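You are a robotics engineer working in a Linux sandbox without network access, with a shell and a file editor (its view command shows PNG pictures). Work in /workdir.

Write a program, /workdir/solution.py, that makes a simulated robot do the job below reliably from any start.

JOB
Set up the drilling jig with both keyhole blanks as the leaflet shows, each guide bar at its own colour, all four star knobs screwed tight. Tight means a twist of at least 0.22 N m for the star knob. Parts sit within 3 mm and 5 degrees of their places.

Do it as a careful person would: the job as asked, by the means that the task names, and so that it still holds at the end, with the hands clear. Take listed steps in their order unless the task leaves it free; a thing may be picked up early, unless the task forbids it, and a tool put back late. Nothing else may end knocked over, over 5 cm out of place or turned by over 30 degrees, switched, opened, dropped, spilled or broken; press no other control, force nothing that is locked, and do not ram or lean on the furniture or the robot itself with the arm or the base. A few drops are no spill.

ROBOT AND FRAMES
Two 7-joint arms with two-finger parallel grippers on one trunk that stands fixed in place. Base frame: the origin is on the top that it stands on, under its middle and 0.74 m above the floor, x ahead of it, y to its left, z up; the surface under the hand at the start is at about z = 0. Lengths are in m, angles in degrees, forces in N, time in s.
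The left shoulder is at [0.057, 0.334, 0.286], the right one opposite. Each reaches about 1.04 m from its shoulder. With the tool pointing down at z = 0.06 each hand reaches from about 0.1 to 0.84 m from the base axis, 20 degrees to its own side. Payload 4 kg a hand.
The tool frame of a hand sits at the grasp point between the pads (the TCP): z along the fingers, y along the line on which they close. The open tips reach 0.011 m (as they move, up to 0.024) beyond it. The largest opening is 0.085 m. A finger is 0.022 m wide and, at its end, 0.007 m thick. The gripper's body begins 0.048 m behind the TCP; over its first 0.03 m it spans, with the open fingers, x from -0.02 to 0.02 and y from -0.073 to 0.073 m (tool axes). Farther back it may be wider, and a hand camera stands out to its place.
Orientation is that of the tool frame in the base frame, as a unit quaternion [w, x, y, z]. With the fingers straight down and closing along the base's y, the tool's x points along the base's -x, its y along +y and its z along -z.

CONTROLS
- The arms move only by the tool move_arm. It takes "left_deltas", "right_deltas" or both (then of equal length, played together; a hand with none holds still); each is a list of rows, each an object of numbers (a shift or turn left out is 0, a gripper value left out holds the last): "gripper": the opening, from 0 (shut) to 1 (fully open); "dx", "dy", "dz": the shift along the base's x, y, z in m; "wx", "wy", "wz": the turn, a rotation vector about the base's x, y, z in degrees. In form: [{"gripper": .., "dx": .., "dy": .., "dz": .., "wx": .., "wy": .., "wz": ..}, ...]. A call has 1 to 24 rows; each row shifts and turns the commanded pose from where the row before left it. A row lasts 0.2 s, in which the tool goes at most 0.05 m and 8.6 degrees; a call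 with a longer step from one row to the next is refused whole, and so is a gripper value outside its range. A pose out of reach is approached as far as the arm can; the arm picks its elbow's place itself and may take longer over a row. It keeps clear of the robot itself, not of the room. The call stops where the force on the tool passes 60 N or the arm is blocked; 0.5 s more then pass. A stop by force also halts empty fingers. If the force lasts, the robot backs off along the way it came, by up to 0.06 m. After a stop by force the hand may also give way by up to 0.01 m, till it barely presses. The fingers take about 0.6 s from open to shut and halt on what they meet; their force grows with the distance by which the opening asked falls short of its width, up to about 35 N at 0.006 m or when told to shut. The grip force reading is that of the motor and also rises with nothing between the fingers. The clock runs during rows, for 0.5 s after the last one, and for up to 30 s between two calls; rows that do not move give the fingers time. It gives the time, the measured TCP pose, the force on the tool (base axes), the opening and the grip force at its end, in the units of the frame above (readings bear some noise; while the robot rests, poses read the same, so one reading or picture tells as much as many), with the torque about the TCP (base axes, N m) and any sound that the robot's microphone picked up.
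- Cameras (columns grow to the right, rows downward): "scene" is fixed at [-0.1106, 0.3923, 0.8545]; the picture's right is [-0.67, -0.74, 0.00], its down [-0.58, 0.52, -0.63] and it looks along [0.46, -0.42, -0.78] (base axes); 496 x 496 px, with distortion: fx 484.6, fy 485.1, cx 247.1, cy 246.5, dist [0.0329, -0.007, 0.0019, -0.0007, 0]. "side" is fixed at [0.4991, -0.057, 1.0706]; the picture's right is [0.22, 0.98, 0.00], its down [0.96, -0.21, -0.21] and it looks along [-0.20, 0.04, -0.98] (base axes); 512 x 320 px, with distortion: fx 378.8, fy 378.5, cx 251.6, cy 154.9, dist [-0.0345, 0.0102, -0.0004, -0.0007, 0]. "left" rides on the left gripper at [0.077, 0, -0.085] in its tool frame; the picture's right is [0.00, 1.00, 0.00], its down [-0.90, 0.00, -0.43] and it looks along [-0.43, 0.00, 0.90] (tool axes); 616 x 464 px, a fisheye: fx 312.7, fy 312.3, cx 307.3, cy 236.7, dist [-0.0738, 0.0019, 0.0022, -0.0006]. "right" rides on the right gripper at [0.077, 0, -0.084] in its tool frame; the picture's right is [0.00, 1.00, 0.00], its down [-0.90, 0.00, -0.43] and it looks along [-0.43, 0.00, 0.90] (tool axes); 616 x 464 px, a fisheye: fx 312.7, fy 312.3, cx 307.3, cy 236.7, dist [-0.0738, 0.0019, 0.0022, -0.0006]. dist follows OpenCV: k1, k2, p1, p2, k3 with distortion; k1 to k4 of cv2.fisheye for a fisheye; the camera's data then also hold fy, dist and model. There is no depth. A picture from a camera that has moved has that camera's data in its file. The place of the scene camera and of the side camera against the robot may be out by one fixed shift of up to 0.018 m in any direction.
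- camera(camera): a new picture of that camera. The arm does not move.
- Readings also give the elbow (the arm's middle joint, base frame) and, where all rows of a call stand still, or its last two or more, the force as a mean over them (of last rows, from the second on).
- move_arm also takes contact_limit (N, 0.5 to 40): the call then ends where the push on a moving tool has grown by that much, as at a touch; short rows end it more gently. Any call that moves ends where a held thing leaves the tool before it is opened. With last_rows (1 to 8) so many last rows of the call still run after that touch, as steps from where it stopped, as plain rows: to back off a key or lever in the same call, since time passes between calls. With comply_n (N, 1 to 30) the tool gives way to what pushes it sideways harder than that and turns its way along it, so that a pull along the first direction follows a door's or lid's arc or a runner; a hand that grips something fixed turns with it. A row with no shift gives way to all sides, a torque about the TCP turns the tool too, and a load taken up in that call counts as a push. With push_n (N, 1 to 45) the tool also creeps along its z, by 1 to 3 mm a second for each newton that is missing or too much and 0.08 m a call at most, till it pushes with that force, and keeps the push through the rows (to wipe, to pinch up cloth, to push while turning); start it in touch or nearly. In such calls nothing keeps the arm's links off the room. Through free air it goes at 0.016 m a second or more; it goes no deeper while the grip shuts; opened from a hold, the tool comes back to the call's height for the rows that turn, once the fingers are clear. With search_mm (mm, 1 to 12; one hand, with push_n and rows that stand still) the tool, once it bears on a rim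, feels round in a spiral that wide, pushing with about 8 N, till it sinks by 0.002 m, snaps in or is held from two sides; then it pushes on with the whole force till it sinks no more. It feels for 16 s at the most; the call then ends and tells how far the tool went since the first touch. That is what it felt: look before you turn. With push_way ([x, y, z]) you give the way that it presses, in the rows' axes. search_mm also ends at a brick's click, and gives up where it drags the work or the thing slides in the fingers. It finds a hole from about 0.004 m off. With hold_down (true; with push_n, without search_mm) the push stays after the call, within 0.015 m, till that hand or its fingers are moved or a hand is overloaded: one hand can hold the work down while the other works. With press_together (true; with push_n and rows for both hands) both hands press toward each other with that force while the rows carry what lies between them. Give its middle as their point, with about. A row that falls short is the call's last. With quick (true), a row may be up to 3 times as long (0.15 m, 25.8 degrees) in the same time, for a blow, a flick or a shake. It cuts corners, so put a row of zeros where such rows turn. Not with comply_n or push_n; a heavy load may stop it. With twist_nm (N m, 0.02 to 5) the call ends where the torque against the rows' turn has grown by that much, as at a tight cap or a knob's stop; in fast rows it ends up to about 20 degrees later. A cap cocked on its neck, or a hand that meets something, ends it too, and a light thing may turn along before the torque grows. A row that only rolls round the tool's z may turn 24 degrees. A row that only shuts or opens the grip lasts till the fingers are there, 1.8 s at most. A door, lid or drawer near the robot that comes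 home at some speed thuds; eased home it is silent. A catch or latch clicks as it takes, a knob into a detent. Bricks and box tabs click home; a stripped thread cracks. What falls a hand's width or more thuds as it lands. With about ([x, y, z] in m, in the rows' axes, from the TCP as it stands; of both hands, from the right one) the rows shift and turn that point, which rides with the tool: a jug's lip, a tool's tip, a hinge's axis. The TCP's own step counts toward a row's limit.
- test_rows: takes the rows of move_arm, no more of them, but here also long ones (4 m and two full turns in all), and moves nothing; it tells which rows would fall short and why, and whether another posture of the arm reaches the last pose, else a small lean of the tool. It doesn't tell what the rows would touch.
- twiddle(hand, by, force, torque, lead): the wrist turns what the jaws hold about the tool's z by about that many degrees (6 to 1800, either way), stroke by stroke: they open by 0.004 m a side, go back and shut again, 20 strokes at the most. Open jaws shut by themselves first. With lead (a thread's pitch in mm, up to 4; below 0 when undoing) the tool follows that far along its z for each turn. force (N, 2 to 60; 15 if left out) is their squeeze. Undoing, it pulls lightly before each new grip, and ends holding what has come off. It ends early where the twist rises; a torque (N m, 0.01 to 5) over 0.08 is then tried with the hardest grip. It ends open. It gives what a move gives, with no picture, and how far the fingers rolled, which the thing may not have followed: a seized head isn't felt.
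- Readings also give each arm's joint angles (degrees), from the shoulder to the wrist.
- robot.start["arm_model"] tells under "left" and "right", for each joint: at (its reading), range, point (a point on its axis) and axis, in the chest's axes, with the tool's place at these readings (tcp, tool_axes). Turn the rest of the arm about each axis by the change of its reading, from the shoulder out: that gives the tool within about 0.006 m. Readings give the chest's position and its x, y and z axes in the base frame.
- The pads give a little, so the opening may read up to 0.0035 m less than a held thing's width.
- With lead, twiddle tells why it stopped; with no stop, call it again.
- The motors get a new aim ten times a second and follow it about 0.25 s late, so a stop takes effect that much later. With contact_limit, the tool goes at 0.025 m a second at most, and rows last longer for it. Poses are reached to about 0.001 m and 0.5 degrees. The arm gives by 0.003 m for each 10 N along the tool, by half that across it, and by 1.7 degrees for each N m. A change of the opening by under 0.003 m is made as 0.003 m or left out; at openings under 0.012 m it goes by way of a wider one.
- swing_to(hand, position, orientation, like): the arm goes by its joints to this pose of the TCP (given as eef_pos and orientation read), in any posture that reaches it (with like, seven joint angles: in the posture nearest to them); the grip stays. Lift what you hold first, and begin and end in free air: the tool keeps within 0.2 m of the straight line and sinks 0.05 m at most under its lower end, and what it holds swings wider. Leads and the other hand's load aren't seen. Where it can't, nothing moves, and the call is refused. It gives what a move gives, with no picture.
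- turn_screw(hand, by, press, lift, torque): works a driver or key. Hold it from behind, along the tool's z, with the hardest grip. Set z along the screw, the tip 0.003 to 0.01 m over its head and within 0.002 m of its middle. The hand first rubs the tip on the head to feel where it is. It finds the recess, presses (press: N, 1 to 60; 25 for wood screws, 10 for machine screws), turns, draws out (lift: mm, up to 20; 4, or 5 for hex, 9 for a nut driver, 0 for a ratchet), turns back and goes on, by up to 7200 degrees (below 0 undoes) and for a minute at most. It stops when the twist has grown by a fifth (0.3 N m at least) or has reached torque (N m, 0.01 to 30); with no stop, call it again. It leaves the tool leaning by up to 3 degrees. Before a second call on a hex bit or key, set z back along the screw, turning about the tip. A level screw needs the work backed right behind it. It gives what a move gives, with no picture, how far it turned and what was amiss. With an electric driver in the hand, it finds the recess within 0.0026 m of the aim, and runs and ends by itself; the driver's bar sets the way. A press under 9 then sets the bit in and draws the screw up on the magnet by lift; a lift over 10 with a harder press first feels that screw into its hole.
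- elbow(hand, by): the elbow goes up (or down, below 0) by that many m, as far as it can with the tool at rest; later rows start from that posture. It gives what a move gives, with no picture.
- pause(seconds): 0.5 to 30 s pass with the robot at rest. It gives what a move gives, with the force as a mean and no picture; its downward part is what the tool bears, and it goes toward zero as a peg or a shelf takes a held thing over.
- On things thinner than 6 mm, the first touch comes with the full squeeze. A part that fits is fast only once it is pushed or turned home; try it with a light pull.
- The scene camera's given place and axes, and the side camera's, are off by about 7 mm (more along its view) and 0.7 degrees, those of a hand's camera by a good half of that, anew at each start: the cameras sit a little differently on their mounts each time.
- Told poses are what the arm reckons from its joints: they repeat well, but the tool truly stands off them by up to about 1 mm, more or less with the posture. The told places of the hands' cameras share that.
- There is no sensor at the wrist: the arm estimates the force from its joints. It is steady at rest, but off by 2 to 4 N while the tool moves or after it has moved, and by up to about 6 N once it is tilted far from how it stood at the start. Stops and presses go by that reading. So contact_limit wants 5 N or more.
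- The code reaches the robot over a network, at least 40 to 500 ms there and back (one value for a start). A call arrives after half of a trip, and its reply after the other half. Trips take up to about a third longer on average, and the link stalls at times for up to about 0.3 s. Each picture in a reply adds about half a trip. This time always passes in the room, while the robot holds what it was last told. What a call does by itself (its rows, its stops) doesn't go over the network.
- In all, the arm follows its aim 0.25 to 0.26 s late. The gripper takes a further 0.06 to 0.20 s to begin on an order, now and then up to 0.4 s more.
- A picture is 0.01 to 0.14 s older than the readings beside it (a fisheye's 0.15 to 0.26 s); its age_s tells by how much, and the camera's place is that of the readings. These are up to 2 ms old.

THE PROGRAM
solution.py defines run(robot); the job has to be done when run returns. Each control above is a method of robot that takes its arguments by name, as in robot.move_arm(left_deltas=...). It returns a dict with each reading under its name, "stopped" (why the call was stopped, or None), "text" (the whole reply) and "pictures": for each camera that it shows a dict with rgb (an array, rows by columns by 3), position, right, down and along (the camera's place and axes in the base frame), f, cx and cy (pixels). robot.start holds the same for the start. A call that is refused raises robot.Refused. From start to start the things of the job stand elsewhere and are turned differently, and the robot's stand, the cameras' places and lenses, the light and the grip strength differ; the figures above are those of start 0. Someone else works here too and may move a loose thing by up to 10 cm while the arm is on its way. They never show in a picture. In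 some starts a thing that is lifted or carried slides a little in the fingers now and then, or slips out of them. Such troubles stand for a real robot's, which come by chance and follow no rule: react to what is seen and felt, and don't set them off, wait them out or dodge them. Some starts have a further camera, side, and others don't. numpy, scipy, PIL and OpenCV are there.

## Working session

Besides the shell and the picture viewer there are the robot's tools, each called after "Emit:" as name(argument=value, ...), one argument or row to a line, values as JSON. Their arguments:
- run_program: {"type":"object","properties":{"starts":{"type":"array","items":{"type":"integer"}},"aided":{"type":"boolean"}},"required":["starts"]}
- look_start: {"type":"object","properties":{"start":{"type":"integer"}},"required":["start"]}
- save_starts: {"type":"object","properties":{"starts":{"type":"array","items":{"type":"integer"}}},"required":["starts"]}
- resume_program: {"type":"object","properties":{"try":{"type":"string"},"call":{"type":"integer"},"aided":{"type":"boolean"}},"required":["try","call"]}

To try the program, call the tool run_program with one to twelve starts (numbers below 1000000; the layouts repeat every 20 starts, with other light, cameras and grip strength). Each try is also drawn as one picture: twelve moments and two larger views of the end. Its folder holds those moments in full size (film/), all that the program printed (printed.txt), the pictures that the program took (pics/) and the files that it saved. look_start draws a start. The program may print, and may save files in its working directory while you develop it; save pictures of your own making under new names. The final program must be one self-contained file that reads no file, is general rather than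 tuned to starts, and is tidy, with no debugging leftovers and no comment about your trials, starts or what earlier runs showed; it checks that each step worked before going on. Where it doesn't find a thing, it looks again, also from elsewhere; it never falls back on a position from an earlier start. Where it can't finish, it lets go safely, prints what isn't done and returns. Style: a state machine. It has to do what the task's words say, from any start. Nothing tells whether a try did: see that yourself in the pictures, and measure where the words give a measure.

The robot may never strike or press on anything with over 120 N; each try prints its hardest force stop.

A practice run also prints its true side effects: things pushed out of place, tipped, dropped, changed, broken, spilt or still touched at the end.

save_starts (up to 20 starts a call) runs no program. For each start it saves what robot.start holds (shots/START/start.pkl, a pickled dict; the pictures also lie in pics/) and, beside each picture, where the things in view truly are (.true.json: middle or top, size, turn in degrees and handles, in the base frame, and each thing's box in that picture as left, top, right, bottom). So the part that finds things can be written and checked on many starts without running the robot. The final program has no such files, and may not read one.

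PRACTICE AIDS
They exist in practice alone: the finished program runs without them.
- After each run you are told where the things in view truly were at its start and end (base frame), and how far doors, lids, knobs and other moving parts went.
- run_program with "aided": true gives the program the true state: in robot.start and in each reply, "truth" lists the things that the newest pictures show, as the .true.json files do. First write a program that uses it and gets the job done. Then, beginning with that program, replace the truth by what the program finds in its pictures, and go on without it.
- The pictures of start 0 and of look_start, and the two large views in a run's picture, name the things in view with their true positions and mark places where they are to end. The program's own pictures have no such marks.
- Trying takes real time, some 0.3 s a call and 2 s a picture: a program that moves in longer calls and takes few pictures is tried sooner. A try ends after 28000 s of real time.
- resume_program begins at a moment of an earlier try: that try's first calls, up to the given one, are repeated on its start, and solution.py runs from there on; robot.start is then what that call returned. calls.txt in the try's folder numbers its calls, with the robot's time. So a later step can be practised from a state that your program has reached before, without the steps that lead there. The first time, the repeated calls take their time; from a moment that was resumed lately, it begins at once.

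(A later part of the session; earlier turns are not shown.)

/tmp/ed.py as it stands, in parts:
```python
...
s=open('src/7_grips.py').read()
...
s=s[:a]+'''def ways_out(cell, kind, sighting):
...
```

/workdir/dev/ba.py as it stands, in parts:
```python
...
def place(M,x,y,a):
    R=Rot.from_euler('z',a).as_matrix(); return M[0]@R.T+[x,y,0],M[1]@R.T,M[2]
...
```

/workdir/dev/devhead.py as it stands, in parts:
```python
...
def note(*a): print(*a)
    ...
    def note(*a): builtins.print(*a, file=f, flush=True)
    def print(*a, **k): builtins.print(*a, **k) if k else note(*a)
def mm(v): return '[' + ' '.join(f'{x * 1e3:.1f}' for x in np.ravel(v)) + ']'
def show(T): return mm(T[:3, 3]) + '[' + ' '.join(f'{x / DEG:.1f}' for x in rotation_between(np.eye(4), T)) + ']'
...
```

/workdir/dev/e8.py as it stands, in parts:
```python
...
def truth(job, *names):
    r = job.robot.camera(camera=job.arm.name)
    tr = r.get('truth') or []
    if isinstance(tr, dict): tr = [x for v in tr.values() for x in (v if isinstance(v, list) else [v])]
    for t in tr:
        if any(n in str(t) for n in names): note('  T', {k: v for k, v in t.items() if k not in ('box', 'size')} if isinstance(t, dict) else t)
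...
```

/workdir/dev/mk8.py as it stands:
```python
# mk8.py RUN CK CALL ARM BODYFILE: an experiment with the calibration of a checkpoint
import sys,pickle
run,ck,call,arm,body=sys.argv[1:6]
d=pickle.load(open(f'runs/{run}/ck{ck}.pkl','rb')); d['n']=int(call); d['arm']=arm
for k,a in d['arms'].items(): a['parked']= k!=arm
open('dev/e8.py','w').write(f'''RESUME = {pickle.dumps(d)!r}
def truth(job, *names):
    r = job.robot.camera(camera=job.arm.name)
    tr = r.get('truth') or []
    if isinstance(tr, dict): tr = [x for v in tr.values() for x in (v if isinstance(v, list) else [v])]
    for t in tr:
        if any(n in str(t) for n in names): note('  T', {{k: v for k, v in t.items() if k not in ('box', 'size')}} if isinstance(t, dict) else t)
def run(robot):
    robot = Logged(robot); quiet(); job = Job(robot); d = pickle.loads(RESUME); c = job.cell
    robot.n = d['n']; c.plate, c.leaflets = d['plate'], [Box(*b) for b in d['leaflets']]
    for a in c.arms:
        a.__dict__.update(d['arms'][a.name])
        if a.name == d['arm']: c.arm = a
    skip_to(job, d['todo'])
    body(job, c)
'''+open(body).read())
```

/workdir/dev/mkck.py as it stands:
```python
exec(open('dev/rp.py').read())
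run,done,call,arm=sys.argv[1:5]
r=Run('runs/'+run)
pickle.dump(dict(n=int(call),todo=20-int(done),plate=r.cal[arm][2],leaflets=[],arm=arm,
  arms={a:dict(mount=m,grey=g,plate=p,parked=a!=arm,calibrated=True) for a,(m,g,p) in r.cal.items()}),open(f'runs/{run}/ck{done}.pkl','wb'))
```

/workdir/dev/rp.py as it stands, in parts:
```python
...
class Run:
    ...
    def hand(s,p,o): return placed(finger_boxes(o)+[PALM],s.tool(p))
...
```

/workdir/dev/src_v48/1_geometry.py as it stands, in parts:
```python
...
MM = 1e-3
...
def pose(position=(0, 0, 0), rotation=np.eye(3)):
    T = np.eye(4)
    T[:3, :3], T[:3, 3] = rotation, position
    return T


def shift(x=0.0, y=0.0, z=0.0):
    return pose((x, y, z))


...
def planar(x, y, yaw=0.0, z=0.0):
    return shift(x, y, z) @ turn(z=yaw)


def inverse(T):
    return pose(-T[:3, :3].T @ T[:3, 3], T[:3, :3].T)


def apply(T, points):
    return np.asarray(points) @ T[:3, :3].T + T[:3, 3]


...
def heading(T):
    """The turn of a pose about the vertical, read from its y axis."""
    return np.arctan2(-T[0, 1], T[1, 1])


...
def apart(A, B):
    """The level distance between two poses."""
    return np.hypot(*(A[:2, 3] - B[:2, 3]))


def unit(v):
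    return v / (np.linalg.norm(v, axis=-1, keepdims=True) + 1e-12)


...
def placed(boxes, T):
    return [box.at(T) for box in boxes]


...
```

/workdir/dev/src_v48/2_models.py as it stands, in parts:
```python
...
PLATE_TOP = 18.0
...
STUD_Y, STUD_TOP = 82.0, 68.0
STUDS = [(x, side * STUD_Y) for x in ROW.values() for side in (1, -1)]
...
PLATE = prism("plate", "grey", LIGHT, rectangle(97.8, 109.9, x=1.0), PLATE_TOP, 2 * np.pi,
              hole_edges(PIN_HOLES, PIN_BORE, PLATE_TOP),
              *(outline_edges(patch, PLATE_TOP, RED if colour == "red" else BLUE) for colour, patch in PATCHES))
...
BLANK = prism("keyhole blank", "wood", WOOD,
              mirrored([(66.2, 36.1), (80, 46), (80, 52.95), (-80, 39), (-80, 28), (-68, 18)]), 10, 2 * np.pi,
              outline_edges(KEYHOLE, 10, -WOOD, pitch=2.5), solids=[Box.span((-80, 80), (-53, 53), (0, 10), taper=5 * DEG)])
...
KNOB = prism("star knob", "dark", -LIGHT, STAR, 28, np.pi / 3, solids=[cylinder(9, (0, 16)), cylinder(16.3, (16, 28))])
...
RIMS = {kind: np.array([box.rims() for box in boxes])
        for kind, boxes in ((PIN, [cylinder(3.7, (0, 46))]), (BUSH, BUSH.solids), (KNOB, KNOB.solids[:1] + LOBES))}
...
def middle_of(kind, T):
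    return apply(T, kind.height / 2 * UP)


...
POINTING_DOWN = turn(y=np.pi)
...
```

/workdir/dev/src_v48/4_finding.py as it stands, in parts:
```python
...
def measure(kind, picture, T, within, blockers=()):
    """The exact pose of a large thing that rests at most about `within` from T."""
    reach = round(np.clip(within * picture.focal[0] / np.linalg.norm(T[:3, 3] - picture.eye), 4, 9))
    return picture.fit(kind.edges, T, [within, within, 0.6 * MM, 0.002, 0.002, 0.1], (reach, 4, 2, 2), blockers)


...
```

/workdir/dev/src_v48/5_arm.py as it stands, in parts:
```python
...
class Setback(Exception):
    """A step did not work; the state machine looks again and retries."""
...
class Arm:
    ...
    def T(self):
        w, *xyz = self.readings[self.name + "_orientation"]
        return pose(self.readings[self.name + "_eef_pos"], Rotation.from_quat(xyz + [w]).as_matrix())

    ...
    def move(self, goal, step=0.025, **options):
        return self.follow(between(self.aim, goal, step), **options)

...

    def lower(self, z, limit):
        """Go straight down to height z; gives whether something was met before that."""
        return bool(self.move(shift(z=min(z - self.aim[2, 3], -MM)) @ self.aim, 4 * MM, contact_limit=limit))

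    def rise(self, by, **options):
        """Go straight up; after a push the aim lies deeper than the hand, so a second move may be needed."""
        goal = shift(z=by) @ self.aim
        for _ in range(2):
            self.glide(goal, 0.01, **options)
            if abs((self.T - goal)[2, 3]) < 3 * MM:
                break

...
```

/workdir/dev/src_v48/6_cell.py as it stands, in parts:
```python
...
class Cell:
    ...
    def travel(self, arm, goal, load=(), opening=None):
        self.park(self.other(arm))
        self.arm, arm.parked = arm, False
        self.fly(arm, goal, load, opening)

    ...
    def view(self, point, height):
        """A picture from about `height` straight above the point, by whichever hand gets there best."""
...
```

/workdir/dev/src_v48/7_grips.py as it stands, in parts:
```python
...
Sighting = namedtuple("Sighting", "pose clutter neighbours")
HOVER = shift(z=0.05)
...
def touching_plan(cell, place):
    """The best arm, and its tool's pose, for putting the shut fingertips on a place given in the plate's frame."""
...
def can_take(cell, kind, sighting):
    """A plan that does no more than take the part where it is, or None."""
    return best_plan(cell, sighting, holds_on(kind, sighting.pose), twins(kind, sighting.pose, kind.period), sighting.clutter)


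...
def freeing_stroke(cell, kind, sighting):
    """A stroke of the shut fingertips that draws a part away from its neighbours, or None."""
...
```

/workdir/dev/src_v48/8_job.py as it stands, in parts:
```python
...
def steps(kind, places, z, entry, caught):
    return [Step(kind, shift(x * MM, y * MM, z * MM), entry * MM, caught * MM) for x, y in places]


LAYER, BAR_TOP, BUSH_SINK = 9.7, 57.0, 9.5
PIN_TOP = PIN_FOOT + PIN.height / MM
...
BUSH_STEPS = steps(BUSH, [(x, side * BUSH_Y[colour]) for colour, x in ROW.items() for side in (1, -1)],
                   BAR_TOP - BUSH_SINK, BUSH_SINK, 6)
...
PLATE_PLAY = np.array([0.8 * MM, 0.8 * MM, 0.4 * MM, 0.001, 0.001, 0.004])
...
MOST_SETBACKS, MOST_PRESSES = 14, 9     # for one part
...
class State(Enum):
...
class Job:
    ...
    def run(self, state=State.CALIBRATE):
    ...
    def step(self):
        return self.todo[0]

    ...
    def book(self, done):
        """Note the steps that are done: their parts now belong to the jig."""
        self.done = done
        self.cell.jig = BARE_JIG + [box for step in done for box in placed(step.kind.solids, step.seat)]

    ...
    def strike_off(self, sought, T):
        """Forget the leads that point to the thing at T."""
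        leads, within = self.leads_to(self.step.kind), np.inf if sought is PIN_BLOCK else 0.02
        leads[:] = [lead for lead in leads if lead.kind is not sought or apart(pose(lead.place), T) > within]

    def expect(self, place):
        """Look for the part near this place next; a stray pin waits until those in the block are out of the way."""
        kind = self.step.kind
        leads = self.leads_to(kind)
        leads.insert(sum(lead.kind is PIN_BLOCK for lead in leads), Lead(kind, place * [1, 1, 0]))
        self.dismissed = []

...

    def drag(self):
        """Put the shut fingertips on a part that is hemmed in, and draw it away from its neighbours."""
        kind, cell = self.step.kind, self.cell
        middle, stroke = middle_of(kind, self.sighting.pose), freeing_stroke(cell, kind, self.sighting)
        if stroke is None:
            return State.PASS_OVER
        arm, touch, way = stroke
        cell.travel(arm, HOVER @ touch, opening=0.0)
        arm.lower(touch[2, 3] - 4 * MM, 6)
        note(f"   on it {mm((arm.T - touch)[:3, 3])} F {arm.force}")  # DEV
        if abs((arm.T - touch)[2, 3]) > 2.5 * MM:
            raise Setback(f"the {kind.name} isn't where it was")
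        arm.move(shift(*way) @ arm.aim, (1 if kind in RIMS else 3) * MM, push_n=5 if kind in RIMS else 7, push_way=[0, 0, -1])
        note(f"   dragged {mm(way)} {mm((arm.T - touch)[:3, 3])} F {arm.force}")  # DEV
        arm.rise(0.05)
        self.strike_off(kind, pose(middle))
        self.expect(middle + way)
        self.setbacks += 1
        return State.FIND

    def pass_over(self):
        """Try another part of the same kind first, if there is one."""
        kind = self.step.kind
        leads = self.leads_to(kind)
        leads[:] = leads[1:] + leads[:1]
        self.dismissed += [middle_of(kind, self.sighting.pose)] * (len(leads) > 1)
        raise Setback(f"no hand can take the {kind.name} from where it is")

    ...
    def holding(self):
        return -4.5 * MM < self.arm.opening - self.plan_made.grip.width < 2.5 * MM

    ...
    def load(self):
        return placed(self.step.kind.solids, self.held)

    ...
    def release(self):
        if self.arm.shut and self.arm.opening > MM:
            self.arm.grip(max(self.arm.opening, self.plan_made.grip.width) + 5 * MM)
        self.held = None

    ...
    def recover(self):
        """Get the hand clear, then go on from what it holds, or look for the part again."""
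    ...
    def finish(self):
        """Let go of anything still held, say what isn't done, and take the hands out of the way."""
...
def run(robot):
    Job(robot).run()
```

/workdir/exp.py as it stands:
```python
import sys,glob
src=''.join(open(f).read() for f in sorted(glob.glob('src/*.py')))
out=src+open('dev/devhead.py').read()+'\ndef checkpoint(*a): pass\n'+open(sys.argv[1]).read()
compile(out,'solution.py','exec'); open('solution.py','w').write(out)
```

```bash
cd /workdir && python3 - <<'EOF'
import sys; sys.path.insert(0,'dev'); from sub import sub
sub('8','''# Putting on one part can unseat another''','''BLANK_STEPS = [step for z in PLATE_TOP + LAYER * np.array([1, 2]) for step in steps(BLANK, [(0.4, 0)], z, PIN_TOP - z, 2)]
KNOB_STEPS = steps(KNOB, STUDS, BAR_TOP, STUD_TOP - BAR_TOP, 9)
# Putting on one part can unseat another''')
sub('8','''    + [step for z in PLATE_TOP + LAYER * np.array([1, 2]) for step in steps(BLANK, [(0.4, 0)], z, PIN_TOP - z, 2)]
''','''    + BLANK_STEPS
''')
sub('8','''    + steps(KNOB, STUDS, BAR_TOP, STUD_TOP - BAR_TOP, 9) + BUSH_STEPS)''','''    + KNOB_STEPS + BUSH_STEPS)''')
sub('8','''NEARLY_HOME = 8''','''BLANK_CENTRED = shift(0.6 * MM) @ BLANK_STEPS[-1].seat      # the upper blank, midway between its pins
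NEARLY_HOME = 8''')
sub('8','''MOST_SETBACKS, MOST_PRESSES = 14, 9     # for one part''','''MOST_SETBACKS, MOST_PRESSES, MOST_NUDGES = 14, 9, 5     # for one part''')
sub('8','''    TICK_OFF = auto()
''','''    TRUE_UP = auto()
    TICK_OFF = auto()
''')
sub('8','''        self.setbacks = self.presses = self.surveys = 0''','''        self.centred = False    # the upper blank is ready to be clamped
        self.setbacks = self.presses = self.nudges = self.surveys = 0''')
sub('8','''        return State.CHECK if self.unchecked else State.FIND

''','''        return self.take_up_step()

    def take_up_step(self):
        return State.CHECK if self.unchecked else State.TRUE_UP if self.step.kind is KNOB and not self.centred else State.FIND

''')
sub('8','''        return State.CHECK if self.unchecked else State.FIND if self.surveys else State.CALIBRATE''','''        return self.take_up_step() if self.surveys else State.CALIBRATE''')
sub('8','''        """Put the shut fingertips on a part that is hemmed in, and draw it away from its neighbours."""
        kind, cell = self.step.kind, self.cell
        middle, stroke = middle_of(kind, self.sighting.pose), freeing_stroke(cell, kind, self.sighting)
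        if stroke is None:
            return State.PASS_OVER
        arm, touch, way = stroke
        cell.travel(arm, HOVER @ touch, opening=0.0)
        arm.lower(touch[2, 3] - 4 * MM, 6)
        note(f"   on it {mm((arm.T - touch)[:3, 3])} F {arm.force}")  # DEV
        if abs((arm.T - touch)[2, 3]) > 2.5 * MM:
            raise Setback(f"the {kind.name} isn't where it was")
        arm.move(shift(*way) @ arm.aim, (1 if kind in RIMS else 3) * MM, push_n=5 if kind in RIMS else 7, push_way=[0, 0, -1])
        note(f"   dragged {mm(way)} {mm((arm.T - touch)[:3, 3])} F {arm.force}")  # DEV
        arm.rise(0.05)
        self.strike_off(kind, pose(middle))
        self.expect(middle + way)
        self.setbacks += 1
        return State.FIND
''','''        """Draw a part that is hemmed in away from its neighbours."""
        kind = self.step.kind
        middle, stroke = middle_of(kind, self.sighting.pose), freeing_stroke(self.cell, kind, self.sighting)
        if stroke is None:
            return State.PASS_OVER
        self.draw_along(kind, *stroke)
        self.strike_off(kind, pose(middle))
        self.expect(middle + stroke.way)
        self.setbacks += 1
        return State.FIND

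    def draw_along(self, kind, arm, touch, way):
        """Put the shut fingertips on a part, and move them sideways under a light push."""
        self.cell.travel(arm, HOVER @ touch, opening=0.0)
        for _ in range(2):      # the first stop may be a false one
            if (arm.T - touch)[2, 3] > 2.5 * MM:
                arm.lower(touch[2, 3] - 5 * MM, 6)
        note(f"   on it {mm((arm.T - touch)[:3, 3])} F {arm.force}")  # DEV
        if not -3.5 * MM < (arm.T - touch)[2, 3] < 2.5 * MM:
            raise Setback(f"the {kind.name} isn't where it was")
        pace = np.clip(np.linalg.norm(way) / 16, 0.3 * MM, 3 * MM)
        arm.move(shift(*way) @ arm.aim, pace, push_n=5 if kind in RIMS else 7, push_way=[0, 0, -1])
        note(f"   dragged {mm(way)} {mm((arm.T - touch)[:3, 3])} F {arm.force}")  # DEV
        arm.rise(0.05)
''')
sub('8','''        in_the_way = placed(cell.jig[1:], arm.plate) + placed(self.load(), arm.T)
        plate = picture.fit(PLATE.edges, arm.plate, PLATE_PLAY, (4, 3, 2), in_the_way)
        note(f"   at seat {mm((plate.pose @ seat - arm.plate @ seat)[:3, 3])} {plate.score:.2f} {plate.count} open {arm.opening * 1e3:.1f} call {self.robot.n}")  # DEV
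''','')
sub('8','''        seen = plate.pose if plate.score > 0.8 else arm.plate
        self.home = planar(*seen[:2, 3], heading(seen)) @ seat @ inverse(self.held)
        return State.SEAT
''','''        self.home = self.plate_in(picture, placed(self.load(), arm.T)) @ seat @ inverse(self.held)
        return State.SEAT

    def plate_in(self, picture, in_the_way):
        """The plate's pose as a picture by the working hand shows it."""
        plate = self.arm.plate
        fit = picture.fit(PLATE.edges, plate, PLATE_PLAY, (4, 3, 2), placed(self.cell.jig[1:], plate) + in_the_way)
        note(f"   plate {show(inverse(plate) @ fit.pose)} {fit.score:.2f} {fit.count} call {self.robot.n}")  # DEV
        return planar(*fit.pose[:2, 3], heading(fit.pose)) if fit.score > 0.8 else plate
''')
sub('8','''    def tick_off(self):''','''    def true_up(self):
        """Work on the guide bars drags the upper blank about between its pins: nudge it back before a knob clamps it."""
        cell, self.nudges = self.cell, self.nudges + 1
        self.centred = self.nudges > MOST_NUDGES
        picture = cell.view(cell.plate[:3, 3], 0.24)
        plate = self.plate_in(picture, [])
        covers = [box for box in cell.jig if box.T[2, 3] + box.half[2] > (BAR_TOP - 1) * MM]
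        fit = measure(BLANK, picture, plate @ BLANK_CENTRED, 4 * MM, placed(covers, plate))
        way = (plate @ BLANK_CENTRED - fit.pose)[:3, 3] * [1, 1, 0]
        note(f"   blank {show(inverse(plate @ BLANK_CENTRED) @ fit.pose)} {fit.score:.2f} {fit.count} by {self.arm.name}")  # DEV
        if self.centred or fit.score > 0.7 and np.linalg.norm(way) < (1 + 0.1 * self.nudges) * MM:
            self.centred = True
        elif fit.score > 0.7:
            beside_keyhole = apply(BLANK_CENTRED, [0, 0.024 * (-1) ** self.nudges, BLANK.height + MM])
            self.draw_along(BLANK, *touching_plan(cell, beside_keyhole), way + 0.4 * MM * unit(way))
        return self.take_up_step()

    def tick_off(self):''')
EOF
grep -n "twiddle\|camera" runs/048_start199/calls.txt | sed -n '/ 518\|^518/,/^567/p'; sed -n 530,548p runs/048_start199/calls.txt; grep -n "def skip_to" -A8 dev/devhead.py dev/devtail.py exp.py; ls runs/048_start199/pics | grep png | sort -n | sed -n '/^5[0-9][0-9]/p' | tr '\n' ' '
```

```text
518:518 1094.2 s camera
547:547 1151.2 s camera
552:552 1164.6 s camera
561:561 1184.3 s camera
567:567 1261.5 s twiddle
530 1115.4 s move_arm
531 1117.5 s swing_to
532 1118.6 s move_arm
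533 1121.0 s move_arm
534 1122.5 s move_arm
535 1124.3 s swing_to
536 1125.4 s move_arm
537 1127.8 s move_arm
538 1129.2 s move_arm
539 1131.5 s swing_to
540 1132.6 s move_arm
541 1134.8 s move_arm
542 1136.5 s move_arm
543 1145.3 s swing_to
544 1147.7 s swing_to
545 1149.4 s move_arm
546 1150.8 s pause
547 1151.2 s camera
548 1159.0 s move_arm
dev/devhead.py:32:def skip_to(job, left):
dev/devhead.py-33-    while len(job.done) < 20 - left or (job.todo and any(job.step is o for o in job.done) and len(job.done) not in (6, 16)):
dev/devhead.py-34-        s = job.todo.pop(0); job.book([o for o in job.done if o is not s] + [s])
505_left.png 532_left.png 537_left.png 547_left.png 558_left.png 563_left.png 573_left.png 
```

```bash
cd /workdir && cat > dev/b5.py <<'EOF'
def body(job, c):
    global BLANK_CENTRED
    while job.step.kind is not KNOB: job.todo.pop(0)
    base = BLANK_CENTRED
    for off in ((0, 0), (-2.0, 0.5), (0, 0), (1.2, 1.8), (0, 0)):
        BLANK_CENTRED = shift(off[0] * MM, off[1] * MM) @ base
        note('== aim', off)
        job.centred, job.nudges = False, 0
        truth(job, 'blank')
        while not job.centred:
            try:
                job.true_up()
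            except Setback as e:
                note('setback', e); job.recover()
    truth(job, 'blank')
    job.todo = []
    job.finish()
EOF
python3 dev/mkck.py 048_start199 16 542 left && python3 dev/mk8.py 048_start199 16 542 left dev/b5.py && python3 exp.py dev/e8.py && python3 -c "import solution"
```

```text
(no output)
```

Emit:
resume_program(
  try="048_start199",
  call=542,
  aided=true,
)

```text
start 199: the program ran to its end; ended at 1678 s after 275 calls; force stops 0; side effects: none; picture: runs/049_start199/film.png
truly, at the start (base frame, m): locating pin middle [0.462, 0.111, 0.028], turned -90.0 degrees; locating pin middle [0.462, 0.075, 0.028], turned -90.0 degrees; locating pin middle [0.462, 0.039, 0.028], turned -90.0 degrees; locating pin middle [0.498, 0.111, 0.028], turned -90.0 degrees; locating pin middle [0.498, 0.075, 0.028], turned -90.0 degrees; locating pin middle [0.498, 0.039, 0.028], turned -90.0 degrees; backing strip middle [0.062, -0.168, 0.005], turned -47.0 degrees; keyhole blank middle [0.3, 0.183, 0.023], turned -90.0 degrees; blue guide bar middle [0.339, -0.281, 0.014], turned -89.0 degrees; drill bush middle [0.515, -0.205, 0.011], turned -23.0 degrees; drill bush middle [0.258, -0.233, 0.011], turned -10.0 degrees; backing strip middle [0.184, -0.169, 0.005], turned -88.0 degrees; keyhole blank middle [0.3, 0.307, 0.023], turned 90.0 degrees; red guide bar middle [0.39, -0.284, 0.014], turned -86.0 degrees; drill bush middle [0.474, 0.174, 0.011], turned -56.0 degrees; drill bush middle [0.182, 0.003, 0.011], turned -150.0 degrees
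truly, at the end (base frame, m): locating pin middle [0.244, -0.056, 0.028], turned -95.0 degrees; locating pin middle [0.242, -0.01, 0.028], turned -75.0 degrees; locating pin middle [0.244, 0.035, 0.028], turned -75.0 degrees; locating pin middle [0.386, 0.047, 0.028], turned -120.0 degrees; locating pin middle [0.386, -0.01, 0.028], turned -90.0 degrees; locating pin middle [0.386, -0.068, 0.028], turned -78.0 degrees; backing strip middle [0.268, -0.01, 0.023], turned -90.0 degrees; keyhole blank middle [0.316, -0.011, 0.033], turned -90.0 degrees; blue guide bar middle [0.267, -0.01, 0.043], turned -90.0 degrees; drill bush middle [0.267, 0.027, 0.058], turned -32.0 degrees; drill bush middle [0.362, -0.056, 0.058], turned 10.0 degrees; backing strip middle [0.362, -0.01, 0.023], turned -90.0 degrees; keyhole blank middle [0.317, -0.011, 0.042], turned -90.0 degrees; red guide bar middle [0.362, -0.01, 0.043], turned -90.0 degrees; drill bush middle [0.267, -0.047, 0.058], turned -94.0 degrees; drill bush middle [0.361, 0.036, 0.058], turned -123.0 degrees
```

```bash
cd /workdir; grep -v "  plate" runs/049_start199/notes.txt | cut -c1-200
```

```text
== aim (0, 0)
  T {'name': 'keyhole blank', 'centre': [0.316, -0.012, 0.033], 'yaw': -90.0, 'tilt': 0, 'foot_top_z': [0.028, 0.038]}
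  T {'name': 'keyhole blank', 'centre': [0.317, -0.012, 0.042], 'yaw': -90.0, 'tilt': 0, 'foot_top_z': [0.038, 0.047]}
   blank [1.7 -2.6 -0.5][0.0 -0.0 -0.0] 0.93 137 by left
   on it [-0.2 -0.7 -1.4] F [ 1.5 -2.2  0.9]
   dragged [-1.9 3.0 0.0] [-0.4 -0.6 -1.4] F [ 3.8 -5.8  5.7]
   blank [1.6 -2.6 -0.6][0.0 0.0 -0.0] 0.95 137 by left
   on it [0.3 -0.1 -1.3] F [ 1.7 -1.7  2.2]
   dragged [-1.8 2.9 0.0] [0.2 0.2 -1.4] F [ 2.1 -3.7  6.9]
   blank [1.6 -2.6 -0.7][0.0 0.0 -0.1] 0.93 137 by left
   on it [-0.4 0.9 -1.4] F [ 1.8 -2.3  0.2]
   dragged [-1.8 2.9 0.0] [-0.3 0.6 -1.4] F [ 4.3 -3.4  5.9]
   blank [1.5 -2.7 -0.5][0.0 -0.0 0.0] 0.87 137 by left
   on it [-0.3 0.6 -1.5] F [ 1.  -2.7  2.6]
   dragged [-1.7 3.1 0.0] [-0.4 1.1 -1.3] F [ 1.7 -5.5  6.3]
   blank [1.6 -2.5 -0.6][0.0 0.0 0.1] 0.96 137 by left
   on it [0.1 0.4 -1.4] F [ 1.4 -3.1  0.8]
   dragged [-1.8 2.8 0.0] [0.0 0.4 -1.4] F [ 2.7 -3.8  7.2]
   blank [1.6 -2.5 -0.3][-0.0 0.0 0.1] 0.92 137 by left
== aim (-2.0, 0.5)
  T {'name': 'keyhole blank', 'centre': [0.316, -0.012, 0.033], 'yaw': -90.0, 'tilt': 0, 'foot_top_z': [0.028, 0.038]}
  T {'name': 'keyhole blank', 'centre': [0.317, -0.012, 0.042], 'yaw': -90.0, 'tilt': 0, 'foot_top_z': [0.038, 0.047]}
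   blank [3.8 -3.0 -0.6][0.0 -0.0 -0.0] 0.88 137 by left
   on it [-0.7 -0.0 -1.3] F [ 2.1 -2.6  1.6]
   dragged [-4.0 3.3 0.0] [-1.0 0.8 -1.5] F [ 3.  -3.8  7.1]
   blank [3.6 -2.9 -0.7][0.0 -0.0 -0.1] 0.95 137 by left
   on it [-0.2 -0.0 -1.3] F [ 2.6 -2.6  1.3]
   dragged [-3.8 3.2 0.0] [-0.7 0.4 -1.3] F [ 5.3 -6.2  6.7]
   blank [3.6 -2.7 -1.2][0.0 -0.0 -0.0] 0.93 137 by left
   on it [0.0 -0.4 -1.5] F [ 0.1 -0.6  1.8]
   dragged [-3.9 3.0 0.0] [-1.6 1.2 -1.5] F [ 3.8 -2.8  5.7]
   blank [3.4 -2.7 -0.6][0.0 0.0 -0.0] 0.93 137 by left
   on it [-0.8 0.7 -1.4] F [ 1.  -3.1  2.6]
   dragged [-3.6 3.0 0.0] [-1.1 1.0 -1.4] F [ 3.  -5.7  7.3]
   blank [3.3 -2.8 -0.7][0.0 0.0 0.1] 0.96 137 by left
   on it [0.0 0.6 -1.4] F [ 0.8 -2.   0.2]
   dragged [-3.6 3.1 0.0] [-0.5 1.1 -1.4] F [ 3.9 -4.5  5.7]
   blank [3.2 -2.6 -0.7][0.0 -0.0 -0.0] 0.91 137 by left
== aim (0, 0)
  T {'name': 'keyhole blank', 'centre': [0.316, -0.011, 0.033], 'yaw': -90.0, 'tilt': 0, 'foot_top_z': [0.028, 0.038]}
  T {'name': 'keyhole blank', 'centre': [0.316, -0.012, 0.042], 'yaw': -90.0, 'tilt': 0, 'foot_top_z': [0.038, 0.047]}
   blank [1.1 -2.1 -0.3][0.0 0.0 0.0] 0.93 139 by left
   on it [-0.4 -0.3 -1.4] F [ 2.6 -1.9  0.2]
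   dragged [-1.3 2.5 0.0] [-0.3 -0.2 -1.4] F [ 3.2 -5.5  5.5]
   blank [1.3 -2.2 -0.5][0.0 0.0 0.0] 0.93 137 by left
   on it [-0.2 -0.4 -1.4] F [ 1.2 -3.   0.8]
   dragged [-1.5 2.5 0.0] [-0.1 -0.4 -1.4] F [ 1.5 -6.7  7.5]
   blank [1.1 -2.1 -0.5][0.0 0.0 -0.0] 0.92 139 by left
   on it [0.1 0.1 -1.2] F [ 0.9 -2.   0.7]
   dragged [-1.3 2.5 0.0] [0.2 -0.0 -1.2] F [ 1.9 -4.4  6.8]
   blank [1.3 -1.9 -0.8][-0.0 -0.0 -0.1] 0.95 137 by left
   on it [-0.1 0.3 -1.4] F [ 1.6 -1.7  0.4]
   dragged [-1.5 2.3 0.0] [-0.0 0.2 -1.4] F [ 2.1 -4.4  7.8]
   blank [1.3 -2.1 -0.8][0.0 0.0 0.1] 0.95 137 by left
   on it [0.2 0.8 -1.3] F [ 1.3 -3.1  0. ]
   dragged [-1.5 2.4 0.0] [0.2 0.7 -1.3] F [ 2.4 -3.6  6.3]
   blank [1.2 -2.1 -0.4][0.0 0.0 0.0] 0.89 139 by left
== aim (1.2, 1.8)
  T {'name': 'keyhole blank', 'centre': [0.316, -0.011, 0.033], 'yaw': -90.0, 'tilt': 0, 'foot_top_z': [0.028, 0.038]}
  T {'name': 'keyhole blank', 'centre': [0.316, -0.012, 0.042], 'yaw': -90.0, 'tilt': 0, 'foot_top_z': [0.038, 0.047]}
   blank [0.0 -3.9 -0.6][0.0 0.0 0.1] 0.89 137 by left
   on it [-0.1 0.2 -1.4] F [ 1.5 -2.9  1. ]
   dragged [0.0 4.3 0.0] [0.2 0.6 -1.4] F [ 0.3 -6.9  6.9]
   blank [0.2 -3.9 -0.4][0.0 0.0 0.1] 0.95 137 by left
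   on it [-0.2 -0.2 -1.4] F [ 0.1 -2.2  0.2]
   dragged [-0.2 4.3 0.0] [0.2 0.3 -1.4] F [-1.4 -6.5  6.5]
   blank [0.3 -3.6 -0.8][0.0 -0.0 -0.1] 0.93 137 by left
   on it [-0.6 1.0 -1.4] F [ 0.  -1.5  0.5]
   dragged [-0.2 4.0 0.0] [-0.3 1.3 -1.3] F [-0.7 -6.3  6.3]
   blank [0.3 -3.6 -0.7][0.0 0.0 0.0] 0.93 137 by left
   on it [-0.6 0.0 -1.2] F [-0.6 -1.3  1.3]
   dragged [-0.3 4.0 0.0] [-0.2 0.5 -1.2] F [-1.4 -5.6  6.6]
   blank [0.4 -3.5 -0.5][0.0 0.0 -0.1] 0.90 137 by left
   on it [0.1 -0.1 -1.4] F [ 2.  -2.2  0.3]
   dragged [-0.4 3.9 0.0] [0.4 0.3 -1.4] F [ 1.1 -6.4  6.8]
   blank [0.5 -3.4 -0.6][0.0 0.0 -0.0] 0.93 137 by left
== aim (0, 0)
  T {'name': 'keyhole blank', 'centre': [0.316, -0.011, 0.033], 'yaw': -90.0, 'tilt': 0, 'foot_top_z': [0.028, 0.038]}
  T {'name': 'keyhole blank', 'centre': [0.317, -0.011, 0.042], 'yaw': -90.0, 'tilt': 0, 'foot_top_z': [0.038, 0.047]}
   blank [1.7 -1.5 -0.8][-0.0 0.0 -0.1] 0.90 137 by left
   on it [-0.2 -0.3 -1.2] F [ 1.4 -2.4  0.9]
   dragged [-2.0 1.8 0.0] [-0.2 -0.3 -1.2] F [ 2.7 -3.2  7.3]
   blank [1.7 -1.6 -0.5][0.0 0.0 -0.1] 0.94 137 by left
   on it [0.4 -0.1 -1.6] F [ 0.9 -1.9  0.6]
   dragged [-2.0 1.9 0.0] [0.3 -0.0 -1.6] F [ 3.4 -4.6  6.7]
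   blank [1.5 -1.6 -0.7][0.0 0.0 -0.1] 0.93 137 by left
   on it [0.1 0.3 -1.4] F [ 2.7 -2.7 -0.1]
   dragged [-1.7 1.9 0.0] [0.1 0.2 -1.4] F [ 3.7 -3.3  6.3]
   blank [1.6 -1.6 -0.5][0.0 0.0 -0.1] 0.97 137 by left
   on it [-0.1 -0.0 -1.3] F [ 1.6 -1.8  1.6]
   dragged [-1.9 1.9 0.0] [-0.1 -0.1 -1.3] F [ 3.1 -3.1  8.1]
   blank [1.7 -1.6 -0.7][-0.0 -0.0 -0.1] 0.92 137 by left
   on it [0.2 -0.0 -1.5] F [ 1.2 -2.5  0.8]
   dragged [-2.0 1.9 0.0] [0.2 -0.1 -1.5] F [ 3.5 -3.8  6.4]
   blank [1.5 -1.7 -0.5][-0.0 -0.0 0.0] 0.92 137 by left
  T {'name': 'keyhole blank', 'centre': [0.316, -0.011, 0.033], 'yaw': -90.0, 'tilt': 0, 'foot_top_z': [0.028, 0.038]}
  T {'name': 'keyhole blank', 'centre': [0.317, -0.011, 0.042], 'yaw': -90.0, 'tilt': 0, 'foot_top_z': [0.038, 0.047]}
```

```bash
cd /workdir && python3 - <<'EOF'
import sys; sys.path.insert(0,'dev'); from sub import sub
sub('8','''        pace = np.clip(np.linalg.norm(way) / 16, 0.3 * MM, 3 * MM)
        arm.move(shift(*way) @ arm.aim, pace, push_n=5 if kind in RIMS else 7, push_way=[0, 0, -1])
        note(f"   dragged {mm(way)} {mm((arm.T - touch)[:3, 3])} F {arm.force}")  # DEV
''','''        goal, push = shift(*way) @ arm.T, dict(push_n=5 if kind in RIMS else 7, push_way=[0, 0, -1])
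        arm.move(goal, (1 if kind in RIMS else 3) * MM, **push)
        for _ in range(12):     # the arm gives sideways, so the hand lags behind its aim
            rest = (goal - arm.T)[:3, 3] * [1, 1, 0]
            note(f"   dragged {mm(way)} rest {mm(rest)} F {arm.force}")  # DEV
            if rest @ unit(way) < 0.5 * MM:
                break
            arm.move(shift(*MM * unit(rest)) @ arm.aim, 0.5 * MM, **push)
''')
sub('8','''way + 0.4 * MM * unit(way))''','''way)''')
EOF
sed -i 's/((0, 0), (-2.0, 0.5), (0, 0), (1.2, 1.8), (0, 0))/((0, 0), (-2.0, 0.5), (0, 0))/; s/job.centred, job.nudges = False, 0/job.centred, job.nudges = False, 2/' dev/b5.py
python3 dev/mk8.py 048_start199 16 542 left dev/b5.py && python3 exp.py dev/e8.py && python3 -c "import solution"
```

```text
(no output)
```

Emit:
resume_program(
  try="048_start199",
  call=542,
  aided=true,
)

```text
start 199: the program ran to its end; ended at 1306 s after 103 calls; force stops 0; side effects: none; picture: runs/050_start199/film.png
truly, at the start (base frame, m): locating pin middle [0.462, 0.111, 0.028], turned -90.0 degrees; locating pin middle [0.462, 0.075, 0.028], turned -90.0 degrees; locating pin middle [0.462, 0.039, 0.028], turned -90.0 degrees; locating pin middle [0.498, 0.111, 0.028], turned -90.0 degrees; locating pin middle [0.498, 0.075, 0.028], turned -90.0 degrees; locating pin middle [0.498, 0.039, 0.028], turned -90.0 degrees; backing strip middle [0.062, -0.168, 0.005], turned -47.0 degrees; keyhole blank middle [0.3, 0.183, 0.023], turned -90.0 degrees; blue guide bar middle [0.339, -0.281, 0.014], turned -89.0 degrees; drill bush middle [0.515, -0.205, 0.011], turned -23.0 degrees; drill bush middle [0.258, -0.233, 0.011], turned -10.0 degrees; backing strip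 middle [0.184, -0.169, 0.005], turned -88.0 degrees; keyhole blank middle [0.3, 0.307, 0.023], turned 90.0 degrees; red guide bar middle [0.39, -0.284, 0.014], turned -86.0 degrees; drill bush middle [0.474, 0.174, 0.011], turned -56.0 degrees; drill bush middle [0.182, 0.003, 0.011], turned -150.0 degrees
truly, at the end (base frame, m): locating pin middle [0.244, -0.056, 0.028], turned -95.0 degrees; locating pin middle [0.242, -0.01, 0.028], turned -75.0 degrees; locating pin middle [0.244, 0.035, 0.028], turned -75.0 degrees; locating pin middle [0.386, 0.047, 0.028], turned -120.0 degrees; locating pin middle [0.386, -0.01, 0.028], turned -90.0 degrees; locating pin middle [0.386, -0.068, 0.028], turned -78.0 degrees; backing strip middle [0.267, -0.009, 0.023], turned -90.0 degrees; keyhole blank middle [0.315, -0.01, 0.033], turned -90.0 degrees; blue guide bar middle [0.266, -0.009, 0.043], turned -90.0 degrees; drill bush middle [0.266, 0.027, 0.058], turned -31.0 degrees; drill bush middle [0.361, -0.055, 0.058], turned 9.0 degrees; backing strip middle [0.361, -0.01, 0.023], turned -90.0 degrees; keyhole blank middle [0.315, -0.011, 0.042], turned -90.0 degrees; red guide bar middle [0.361, -0.009, 0.043], turned -90.0 degrees; drill bush middle [0.267, -0.047, 0.058], turned -94.0 degrees; drill bush middle [0.361, 0.036, 0.058], turned -124.0 degrees
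```

```bash
cd /workdir; grep -v "  plate" runs/050_start199/notes.txt | cut -c1-120
```

```text
== aim (0, 0)
  T {'name': 'keyhole blank', 'centre': [0.316, -0.012, 0.033], 'yaw': -90.0, 'tilt': 0, 'foot_top_z': [0.028, 0.038]}
  T {'name': 'keyhole blank', 'centre': [0.317, -0.012, 0.042], 'yaw': -90.0, 'tilt': 0, 'foot_top_z': [0.038, 0.047]}
   blank [1.5 -2.6 -0.5][0.0 -0.0 -0.0] 0.96 137 by left
   on it [-0.5 0.2 -1.4] F [ 1.7 -2.5  0.7]
   dragged [-1.5 2.7 0.0] rest [-1.5 2.8 0.0] F [ 2.7 -3.3  7. ]
   dragged [-1.5 2.7 0.0] rest [-1.4 2.6 0.0] F [ 3.6 -5.2  6.2]
   dragged [-1.5 2.7 0.0] rest [-1.3 2.1 0.0] F [ 1.9 -6.5  5.6]
   dragged [-1.5 2.7 0.0] rest [-1.2 2.0 0.0] F [ 3.2 -7.1  6.8]
   dragged [-1.5 2.7 0.0] rest [-0.6 1.0 0.0] F [ 3.4 -7.1  7.6]
   dragged [-1.5 2.7 0.0] rest [0.3 -0.1 0.0] F [ 5.3 -5.2  6.6]
   blank [1.1 -2.0 -0.5][-0.0 0.0 -0.1] 0.93 138 by left
   on it [-0.0 0.2 -1.5] F [ 1.7 -2.4  2.7]
   dragged [-1.1 2.0 0.0] rest [-1.1 2.0 0.0] F [ 3.4 -4.   5.6]
   dragged [-1.1 2.0 0.0] rest [-1.1 1.9 0.0] F [ 2.7 -5.1  7.3]
   dragged [-1.1 2.0 0.0] rest [0.0 0.7 -0.0] F [ 1.7 -4.7  5.8]
   dragged [-1.1 2.0 0.0] rest [0.0 0.6 -0.0] F [ 2.2 -5.5  5.8]
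   dragged [-1.1 2.0 0.0] rest [0.1 0.0 -0.0] F [ 1.2 -6.   5.8]
   blank [0.9 -1.8 -0.5][0.0 0.0 0.0] 0.91 139 by left
   on it [-0.2 -0.0 -1.5] F [ 1.  -1.5  0.7]
   dragged [-0.9 1.8 0.0] rest [-0.9 1.8 0.0] F [ 1.6 -2.7  5.2]
   dragged [-0.9 1.8 0.0] rest [-0.9 1.7 0.0] F [ 2.1 -4.2  6.6]
   dragged [-0.9 1.8 0.0] rest [-0.8 1.0 -0.0] F [ 2.1 -5.8  5.8]
   dragged [-0.9 1.8 0.0] rest [-0.7 0.9 -0.0] F [ 2.2 -6.1  7.8]
   dragged [-0.9 1.8 0.0] rest [0.3 -0.3 0.0] F [ 3.4 -5.5  6.1]
   blank [0.9 -1.4 -0.8][-0.0 -0.0 -0.1] 0.94 138 by left
== aim (-2.0, 0.5)
  T {'name': 'keyhole blank', 'centre': [0.316, -0.011, 0.033], 'yaw': -90.0, 'tilt': 0, 'foot_top_z': [0.028, 0.038]}
  T {'name': 'keyhole blank', 'centre': [0.316, -0.011, 0.042], 'yaw': -90.0, 'tilt': 0, 'foot_top_z': [0.038, 0.047]}
   blank [2.8 -2.0 -0.4][-0.0 -0.0 -0.1] 0.90 138 by left
   on it [-0.4 -0.3 -1.3] F [ 1.4 -3.3  0.4]
   dragged [-2.8 2.0 0.0] rest [-2.6 1.9 0.0] F [ 4.2 -3.9  6.7]
   dragged [-2.8 2.0 0.0] rest [-2.4 1.6 0.0] F [ 5.2 -4.4  6.2]
   dragged [-2.8 2.0 0.0] rest [-1.4 1.4 -0.0] F [ 5.2 -4.1  5.3]
   dragged [-2.8 2.0 0.0] rest [-1.2 1.2 0.0] F [ 5.5 -5.3  6.9]
   dragged [-2.8 2.0 0.0] rest [-0.2 -0.1 0.0] F [ 4.9 -5.1  7.2]
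   blank [2.4 -1.8 -0.4][0.0 -0.0 -0.1] 0.90 137 by left
   on it [-0.8 0.8 -1.4] F [ 0.9 -1.7  1.8]
   dragged [-2.4 1.9 0.0] rest [-2.4 2.0 0.0] F [ 2.2 -2.9  6.6]
   dragged [-2.4 1.9 0.0] rest [-2.3 1.9 0.0] F [ 3.7 -3.3  6.3]
   dragged [-2.4 1.9 0.0] rest [-2.2 1.9 0.0] F [ 4.8 -3.3  7.8]
   dragged [-2.4 1.9 0.0] rest [-1.3 1.1 0.0] F [ 3.8 -2.5  7.6]
   dragged [-2.4 1.9 0.0] rest [-0.1 0.1 -0.0] F [ 3.5 -3.6  5.8]
   blank [2.4 -1.7 -0.4][-0.0 -0.0 -0.0] 0.89 137 by left
   on it [-0.5 0.3 -1.4] F [ 0.9 -0.5  1.3]
   dragged [-2.4 1.7 0.0] rest [-2.5 1.9 0.0] F [ 3.4 -2.6  5.9]
   dragged [-2.4 1.7 0.0] rest [-2.4 1.8 0.0] F [ 4.7 -2.9  5.7]
   dragged [-2.4 1.7 0.0] rest [-2.2 1.7 -0.0] F [ 5.6 -2.8  7.1]
   dragged [-2.4 1.7 0.0] rest [-0.7 0.9 0.0] F [ 4.9 -3.8  5.8]
   dragged [-2.4 1.7 0.0] rest [-0.2 0.6 -0.0] F [ 4.2 -3.6  4.9]
   blank [2.2 -1.5 -0.6][0.0 0.0 0.0] 0.94 137 by left
== aim (0, 0)
  T {'name': 'keyhole blank', 'centre': [0.315, -0.01, 0.033], 'yaw': -90.0, 'tilt': 0, 'foot_top_z': [0.028, 0.038]}
  T {'name': 'keyhole blank', 'centre': [0.315, -0.011, 0.042], 'yaw': -90.0, 'tilt': 0, 'foot_top_z': [0.038, 0.047]}
   blank [0.2 -1.0 -0.6][-0.0 -0.0 0.1] 0.91 137 by left
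  T {'name': 'keyhole blank', 'centre': [0.315, -0.01, 0.033], 'yaw': -90.0, 'tilt': 0, 'foot_top_z': [0.028, 0.038]}
  T {'name': 'keyhole blank', 'centre': [0.315, -0.011, 0.042], 'yaw': -90.0, 'tilt': 0, 'foot_top_z': [0.038, 0.047]}
```

```bash
cd /workdir && python3 - <<'EOF'
import sys,re; sys.path.insert(0,'dev'); from sub import sub
new=open('src/8_job.py').read(); old=open('dev/src_v48/8_job.py').read()
cut=lambda s,a,b: s[s.index(a):s.index(b)]
sub('8',cut(new,'    def drag(self):','    def pass_over(self):'),cut(old,'    def drag(self):','    def pass_over(self):'))
sub('8',cut(new,'    def true_up(self):','    def tick_off(self):'),'''    def true_up(self):
        """Work on the guide bars drags the upper blank about between its pins: measure it before a knob clamps it."""
        cell, self.nudges = self.cell, self.nudges + 1
        if self.nudges > MOST_NUDGES:
            print("The upper keyhole blank may not be quite in its place.")
            self.may_clamp = True
            return State.FIND
        picture = cell.view(cell.plate[:3, 3], 0.24)
        plate = self.plate_in(picture, [])
        covers = [box for box in cell.jig if box.T[2, 3] + box.half[2] > (BAR_TOP - 1) * MM]
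        fit = measure(BLANK, picture, plate @ BLANK_CENTRED, 4 * MM, placed(covers, plate))
        note(f"   blank {show(inverse(plate @ BLANK_CENTRED) @ fit.pose)} {fit.score:.2f} {fit.count} by {self.arm.name}")  # DEV
        if fit.score < 0.65:
            raise Setback("the upper keyhole blank can't be made out")
        self.sighting = Sighting(cell.plate @ inverse(plate) @ fit.pose, None, [])
        self.may_clamp = apart(fit.pose, plate @ BLANK_CENTRED) < 1.4 * MM
        return State.FIND if self.may_clamp else State.NUDGE

    def nudge(self):
        """Take the upper blank between the guide bars, and slide it back to the middle."""
        cell, done = self.cell, self.done
        self.book([step for step in done if step is not BLANK_STEPS[-1]])
        plan = can_take(cell, BLANK, self.sighting)
        self.book(done)
        if plan is None:
            raise Setback("no hand can take the upper keyhole blank")
        _, arm, grip, T, _ = self.plan_made = plan
        tool = arm.plate @ inverse(cell.plate) @ T @ grip.tool
        cell.travel(arm, HOVER @ tool, opening=grip.width + 2 * grip.gap)
        if arm.move(tool, 5 * MM, contact_limit=7) and (arm.T - tool)[2, 3] > 2 * MM:
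            raise Setback("the fingers met something")
        arm.grip(0.0)
        note(f"   gripped {arm.name} {arm.opening * 1e3:.1f} off {show(inverse(tool) @ arm.T)} grip {show(grip.tool @ POINTING_DOWN)}")  # DEV
        if not self.holding():
            raise Setback("the fingers didn't close on the upper keyhole blank")
        arm.slide((cell.plate @ BLANK_CENTRED - T)[:3, 3] * [1, 1, 0])
        self.release()
        arm.rise(0.05)
        return State.TRUE_UP

''')
sub('8','''    TRUE_UP = auto()
''','''    TRUE_UP = auto()
    NUDGE = auto()
''')
sub('8','self.centred = False    # the upper blank is ready to be clamped','self.may_clamp = False  # the upper blank has been seen to, so the knobs may go on')
sub('8','and not self.centred else','and not self.may_clamp else')
sub('8','= 14, 9, 5 ','= 14, 9, 6 ')
sub('5','''    def lower(self, z, limit):''','''    def slide(self, way):
        """Take something a short, level way against friction: the arm gives, so its aim has to run ahead of the hand."""
        goal = self.T[:3, 3] + way
        for _ in range(12):
            rest = (goal - self.T[:3, 3]) * [1, 1, 0]
            note(f"   sliding {mm(way)} rest {mm(rest)} F {self.force}")  # DEV
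            if rest @ unit(way) < 0.4 * MM:
                break
            self.move(shift(*0.8 * MM * unit(rest)) @ self.aim, free=False)

    def lower(self, z, limit):''')
EOF
cat > dev/b5.py <<'EOF'
def body(job, c):
    global BLANK_CENTRED
    while job.step.kind is not KNOB: job.todo.pop(0)
    base = BLANK_CENTRED
    job.find = lambda: State.STOPPED
    for off in ((0, 0), (-1.8, 0.5), (1.2, 1.5), (0, 0)):
        BLANK_CENTRED = shift(off[0] * MM, off[1] * MM) @ base
        note('== aim', off)
        job.may_clamp, job.nudges = False, 2
        job.run(State.TRUE_UP)
        truth(job, 'blank')
    job.todo = []
EOF
python3 dev/mk8.py 048_start199 16 542 left dev/b5.py && python3 exp.py dev/e8.py && python3 -c "import solution"
```

```text
(no output)
```

Emit:
resume_program(
  try="048_start199",
  call=542,
  aided=true,
)

```text
start 199: the program ran to its end; ended at 1227 s after 63 calls; force stops 0; side effects: none; picture: runs/051_start199/film.png
truly, at the start (base frame, m): locating pin middle [0.462, 0.111, 0.028], turned -90.0 degrees; locating pin middle [0.462, 0.075, 0.028], turned -90.0 degrees; locating pin middle [0.462, 0.039, 0.028], turned -90.0 degrees; locating pin middle [0.498, 0.111, 0.028], turned -90.0 degrees; locating pin middle [0.498, 0.075, 0.028], turned -90.0 degrees; locating pin middle [0.498, 0.039, 0.028], turned -90.0 degrees; backing strip middle [0.062, -0.168, 0.005], turned -47.0 degrees; keyhole blank middle [0.3, 0.183, 0.023], turned -90.0 degrees; blue guide bar middle [0.339, -0.281, 0.014], turned -89.0 degrees; drill bush middle [0.515, -0.205, 0.011], turned -23.0 degrees; drill bush middle [0.258, -0.233, 0.011], turned -10.0 degrees; backing strip middle [0.184, -0.169, 0.005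], turned -88.0 degrees; keyhole blank middle [0.3, 0.307, 0.023], turned 90.0 degrees; red guide bar middle [0.39, -0.284, 0.014], turned -86.0 degrees; drill bush middle [0.474, 0.174, 0.011], turned -56.0 degrees; drill bush middle [0.182, 0.003, 0.011], turned -150.0 degrees
truly, at the end (base frame, m): locating pin middle [0.244, -0.056, 0.028], turned -98.0 degrees; locating pin middle [0.242, -0.01, 0.028], turned -75.0 degrees; locating pin middle [0.244, 0.035, 0.028], turned -75.0 degrees; locating pin middle [0.386, 0.047, 0.028], turned -120.0 degrees; locating pin middle [0.387, -0.01, 0.028], turned -90.0 degrees; locating pin middle [0.386, -0.068, 0.028], turned -79.0 degrees; backing strip middle [0.268, -0.01, 0.023], turned -90.0 degrees; keyhole blank middle [0.316, -0.012, 0.033], turned -90.0 degrees; blue guide bar middle [0.268, -0.009, 0.043], turned -90.0 degrees; drill bush middle [0.268, 0.028, 0.058], turned -31.0 degrees; drill bush middle [0.362, -0.055, 0.058], turned 10.0 degrees; backing strip middle [0.362, -0.011, 0.023], turned -90.0 degrees; keyhole blank middle [0.316, -0.009, 0.042], turned -91.0 degrees; red guide bar middle [0.362, -0.009, 0.043], turned -90.0 degrees; drill bush middle [0.268, -0.047, 0.058], turned -94.0 degrees; drill bush middle [0.362, 0.036, 0.058], turned -123.0 degrees
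```

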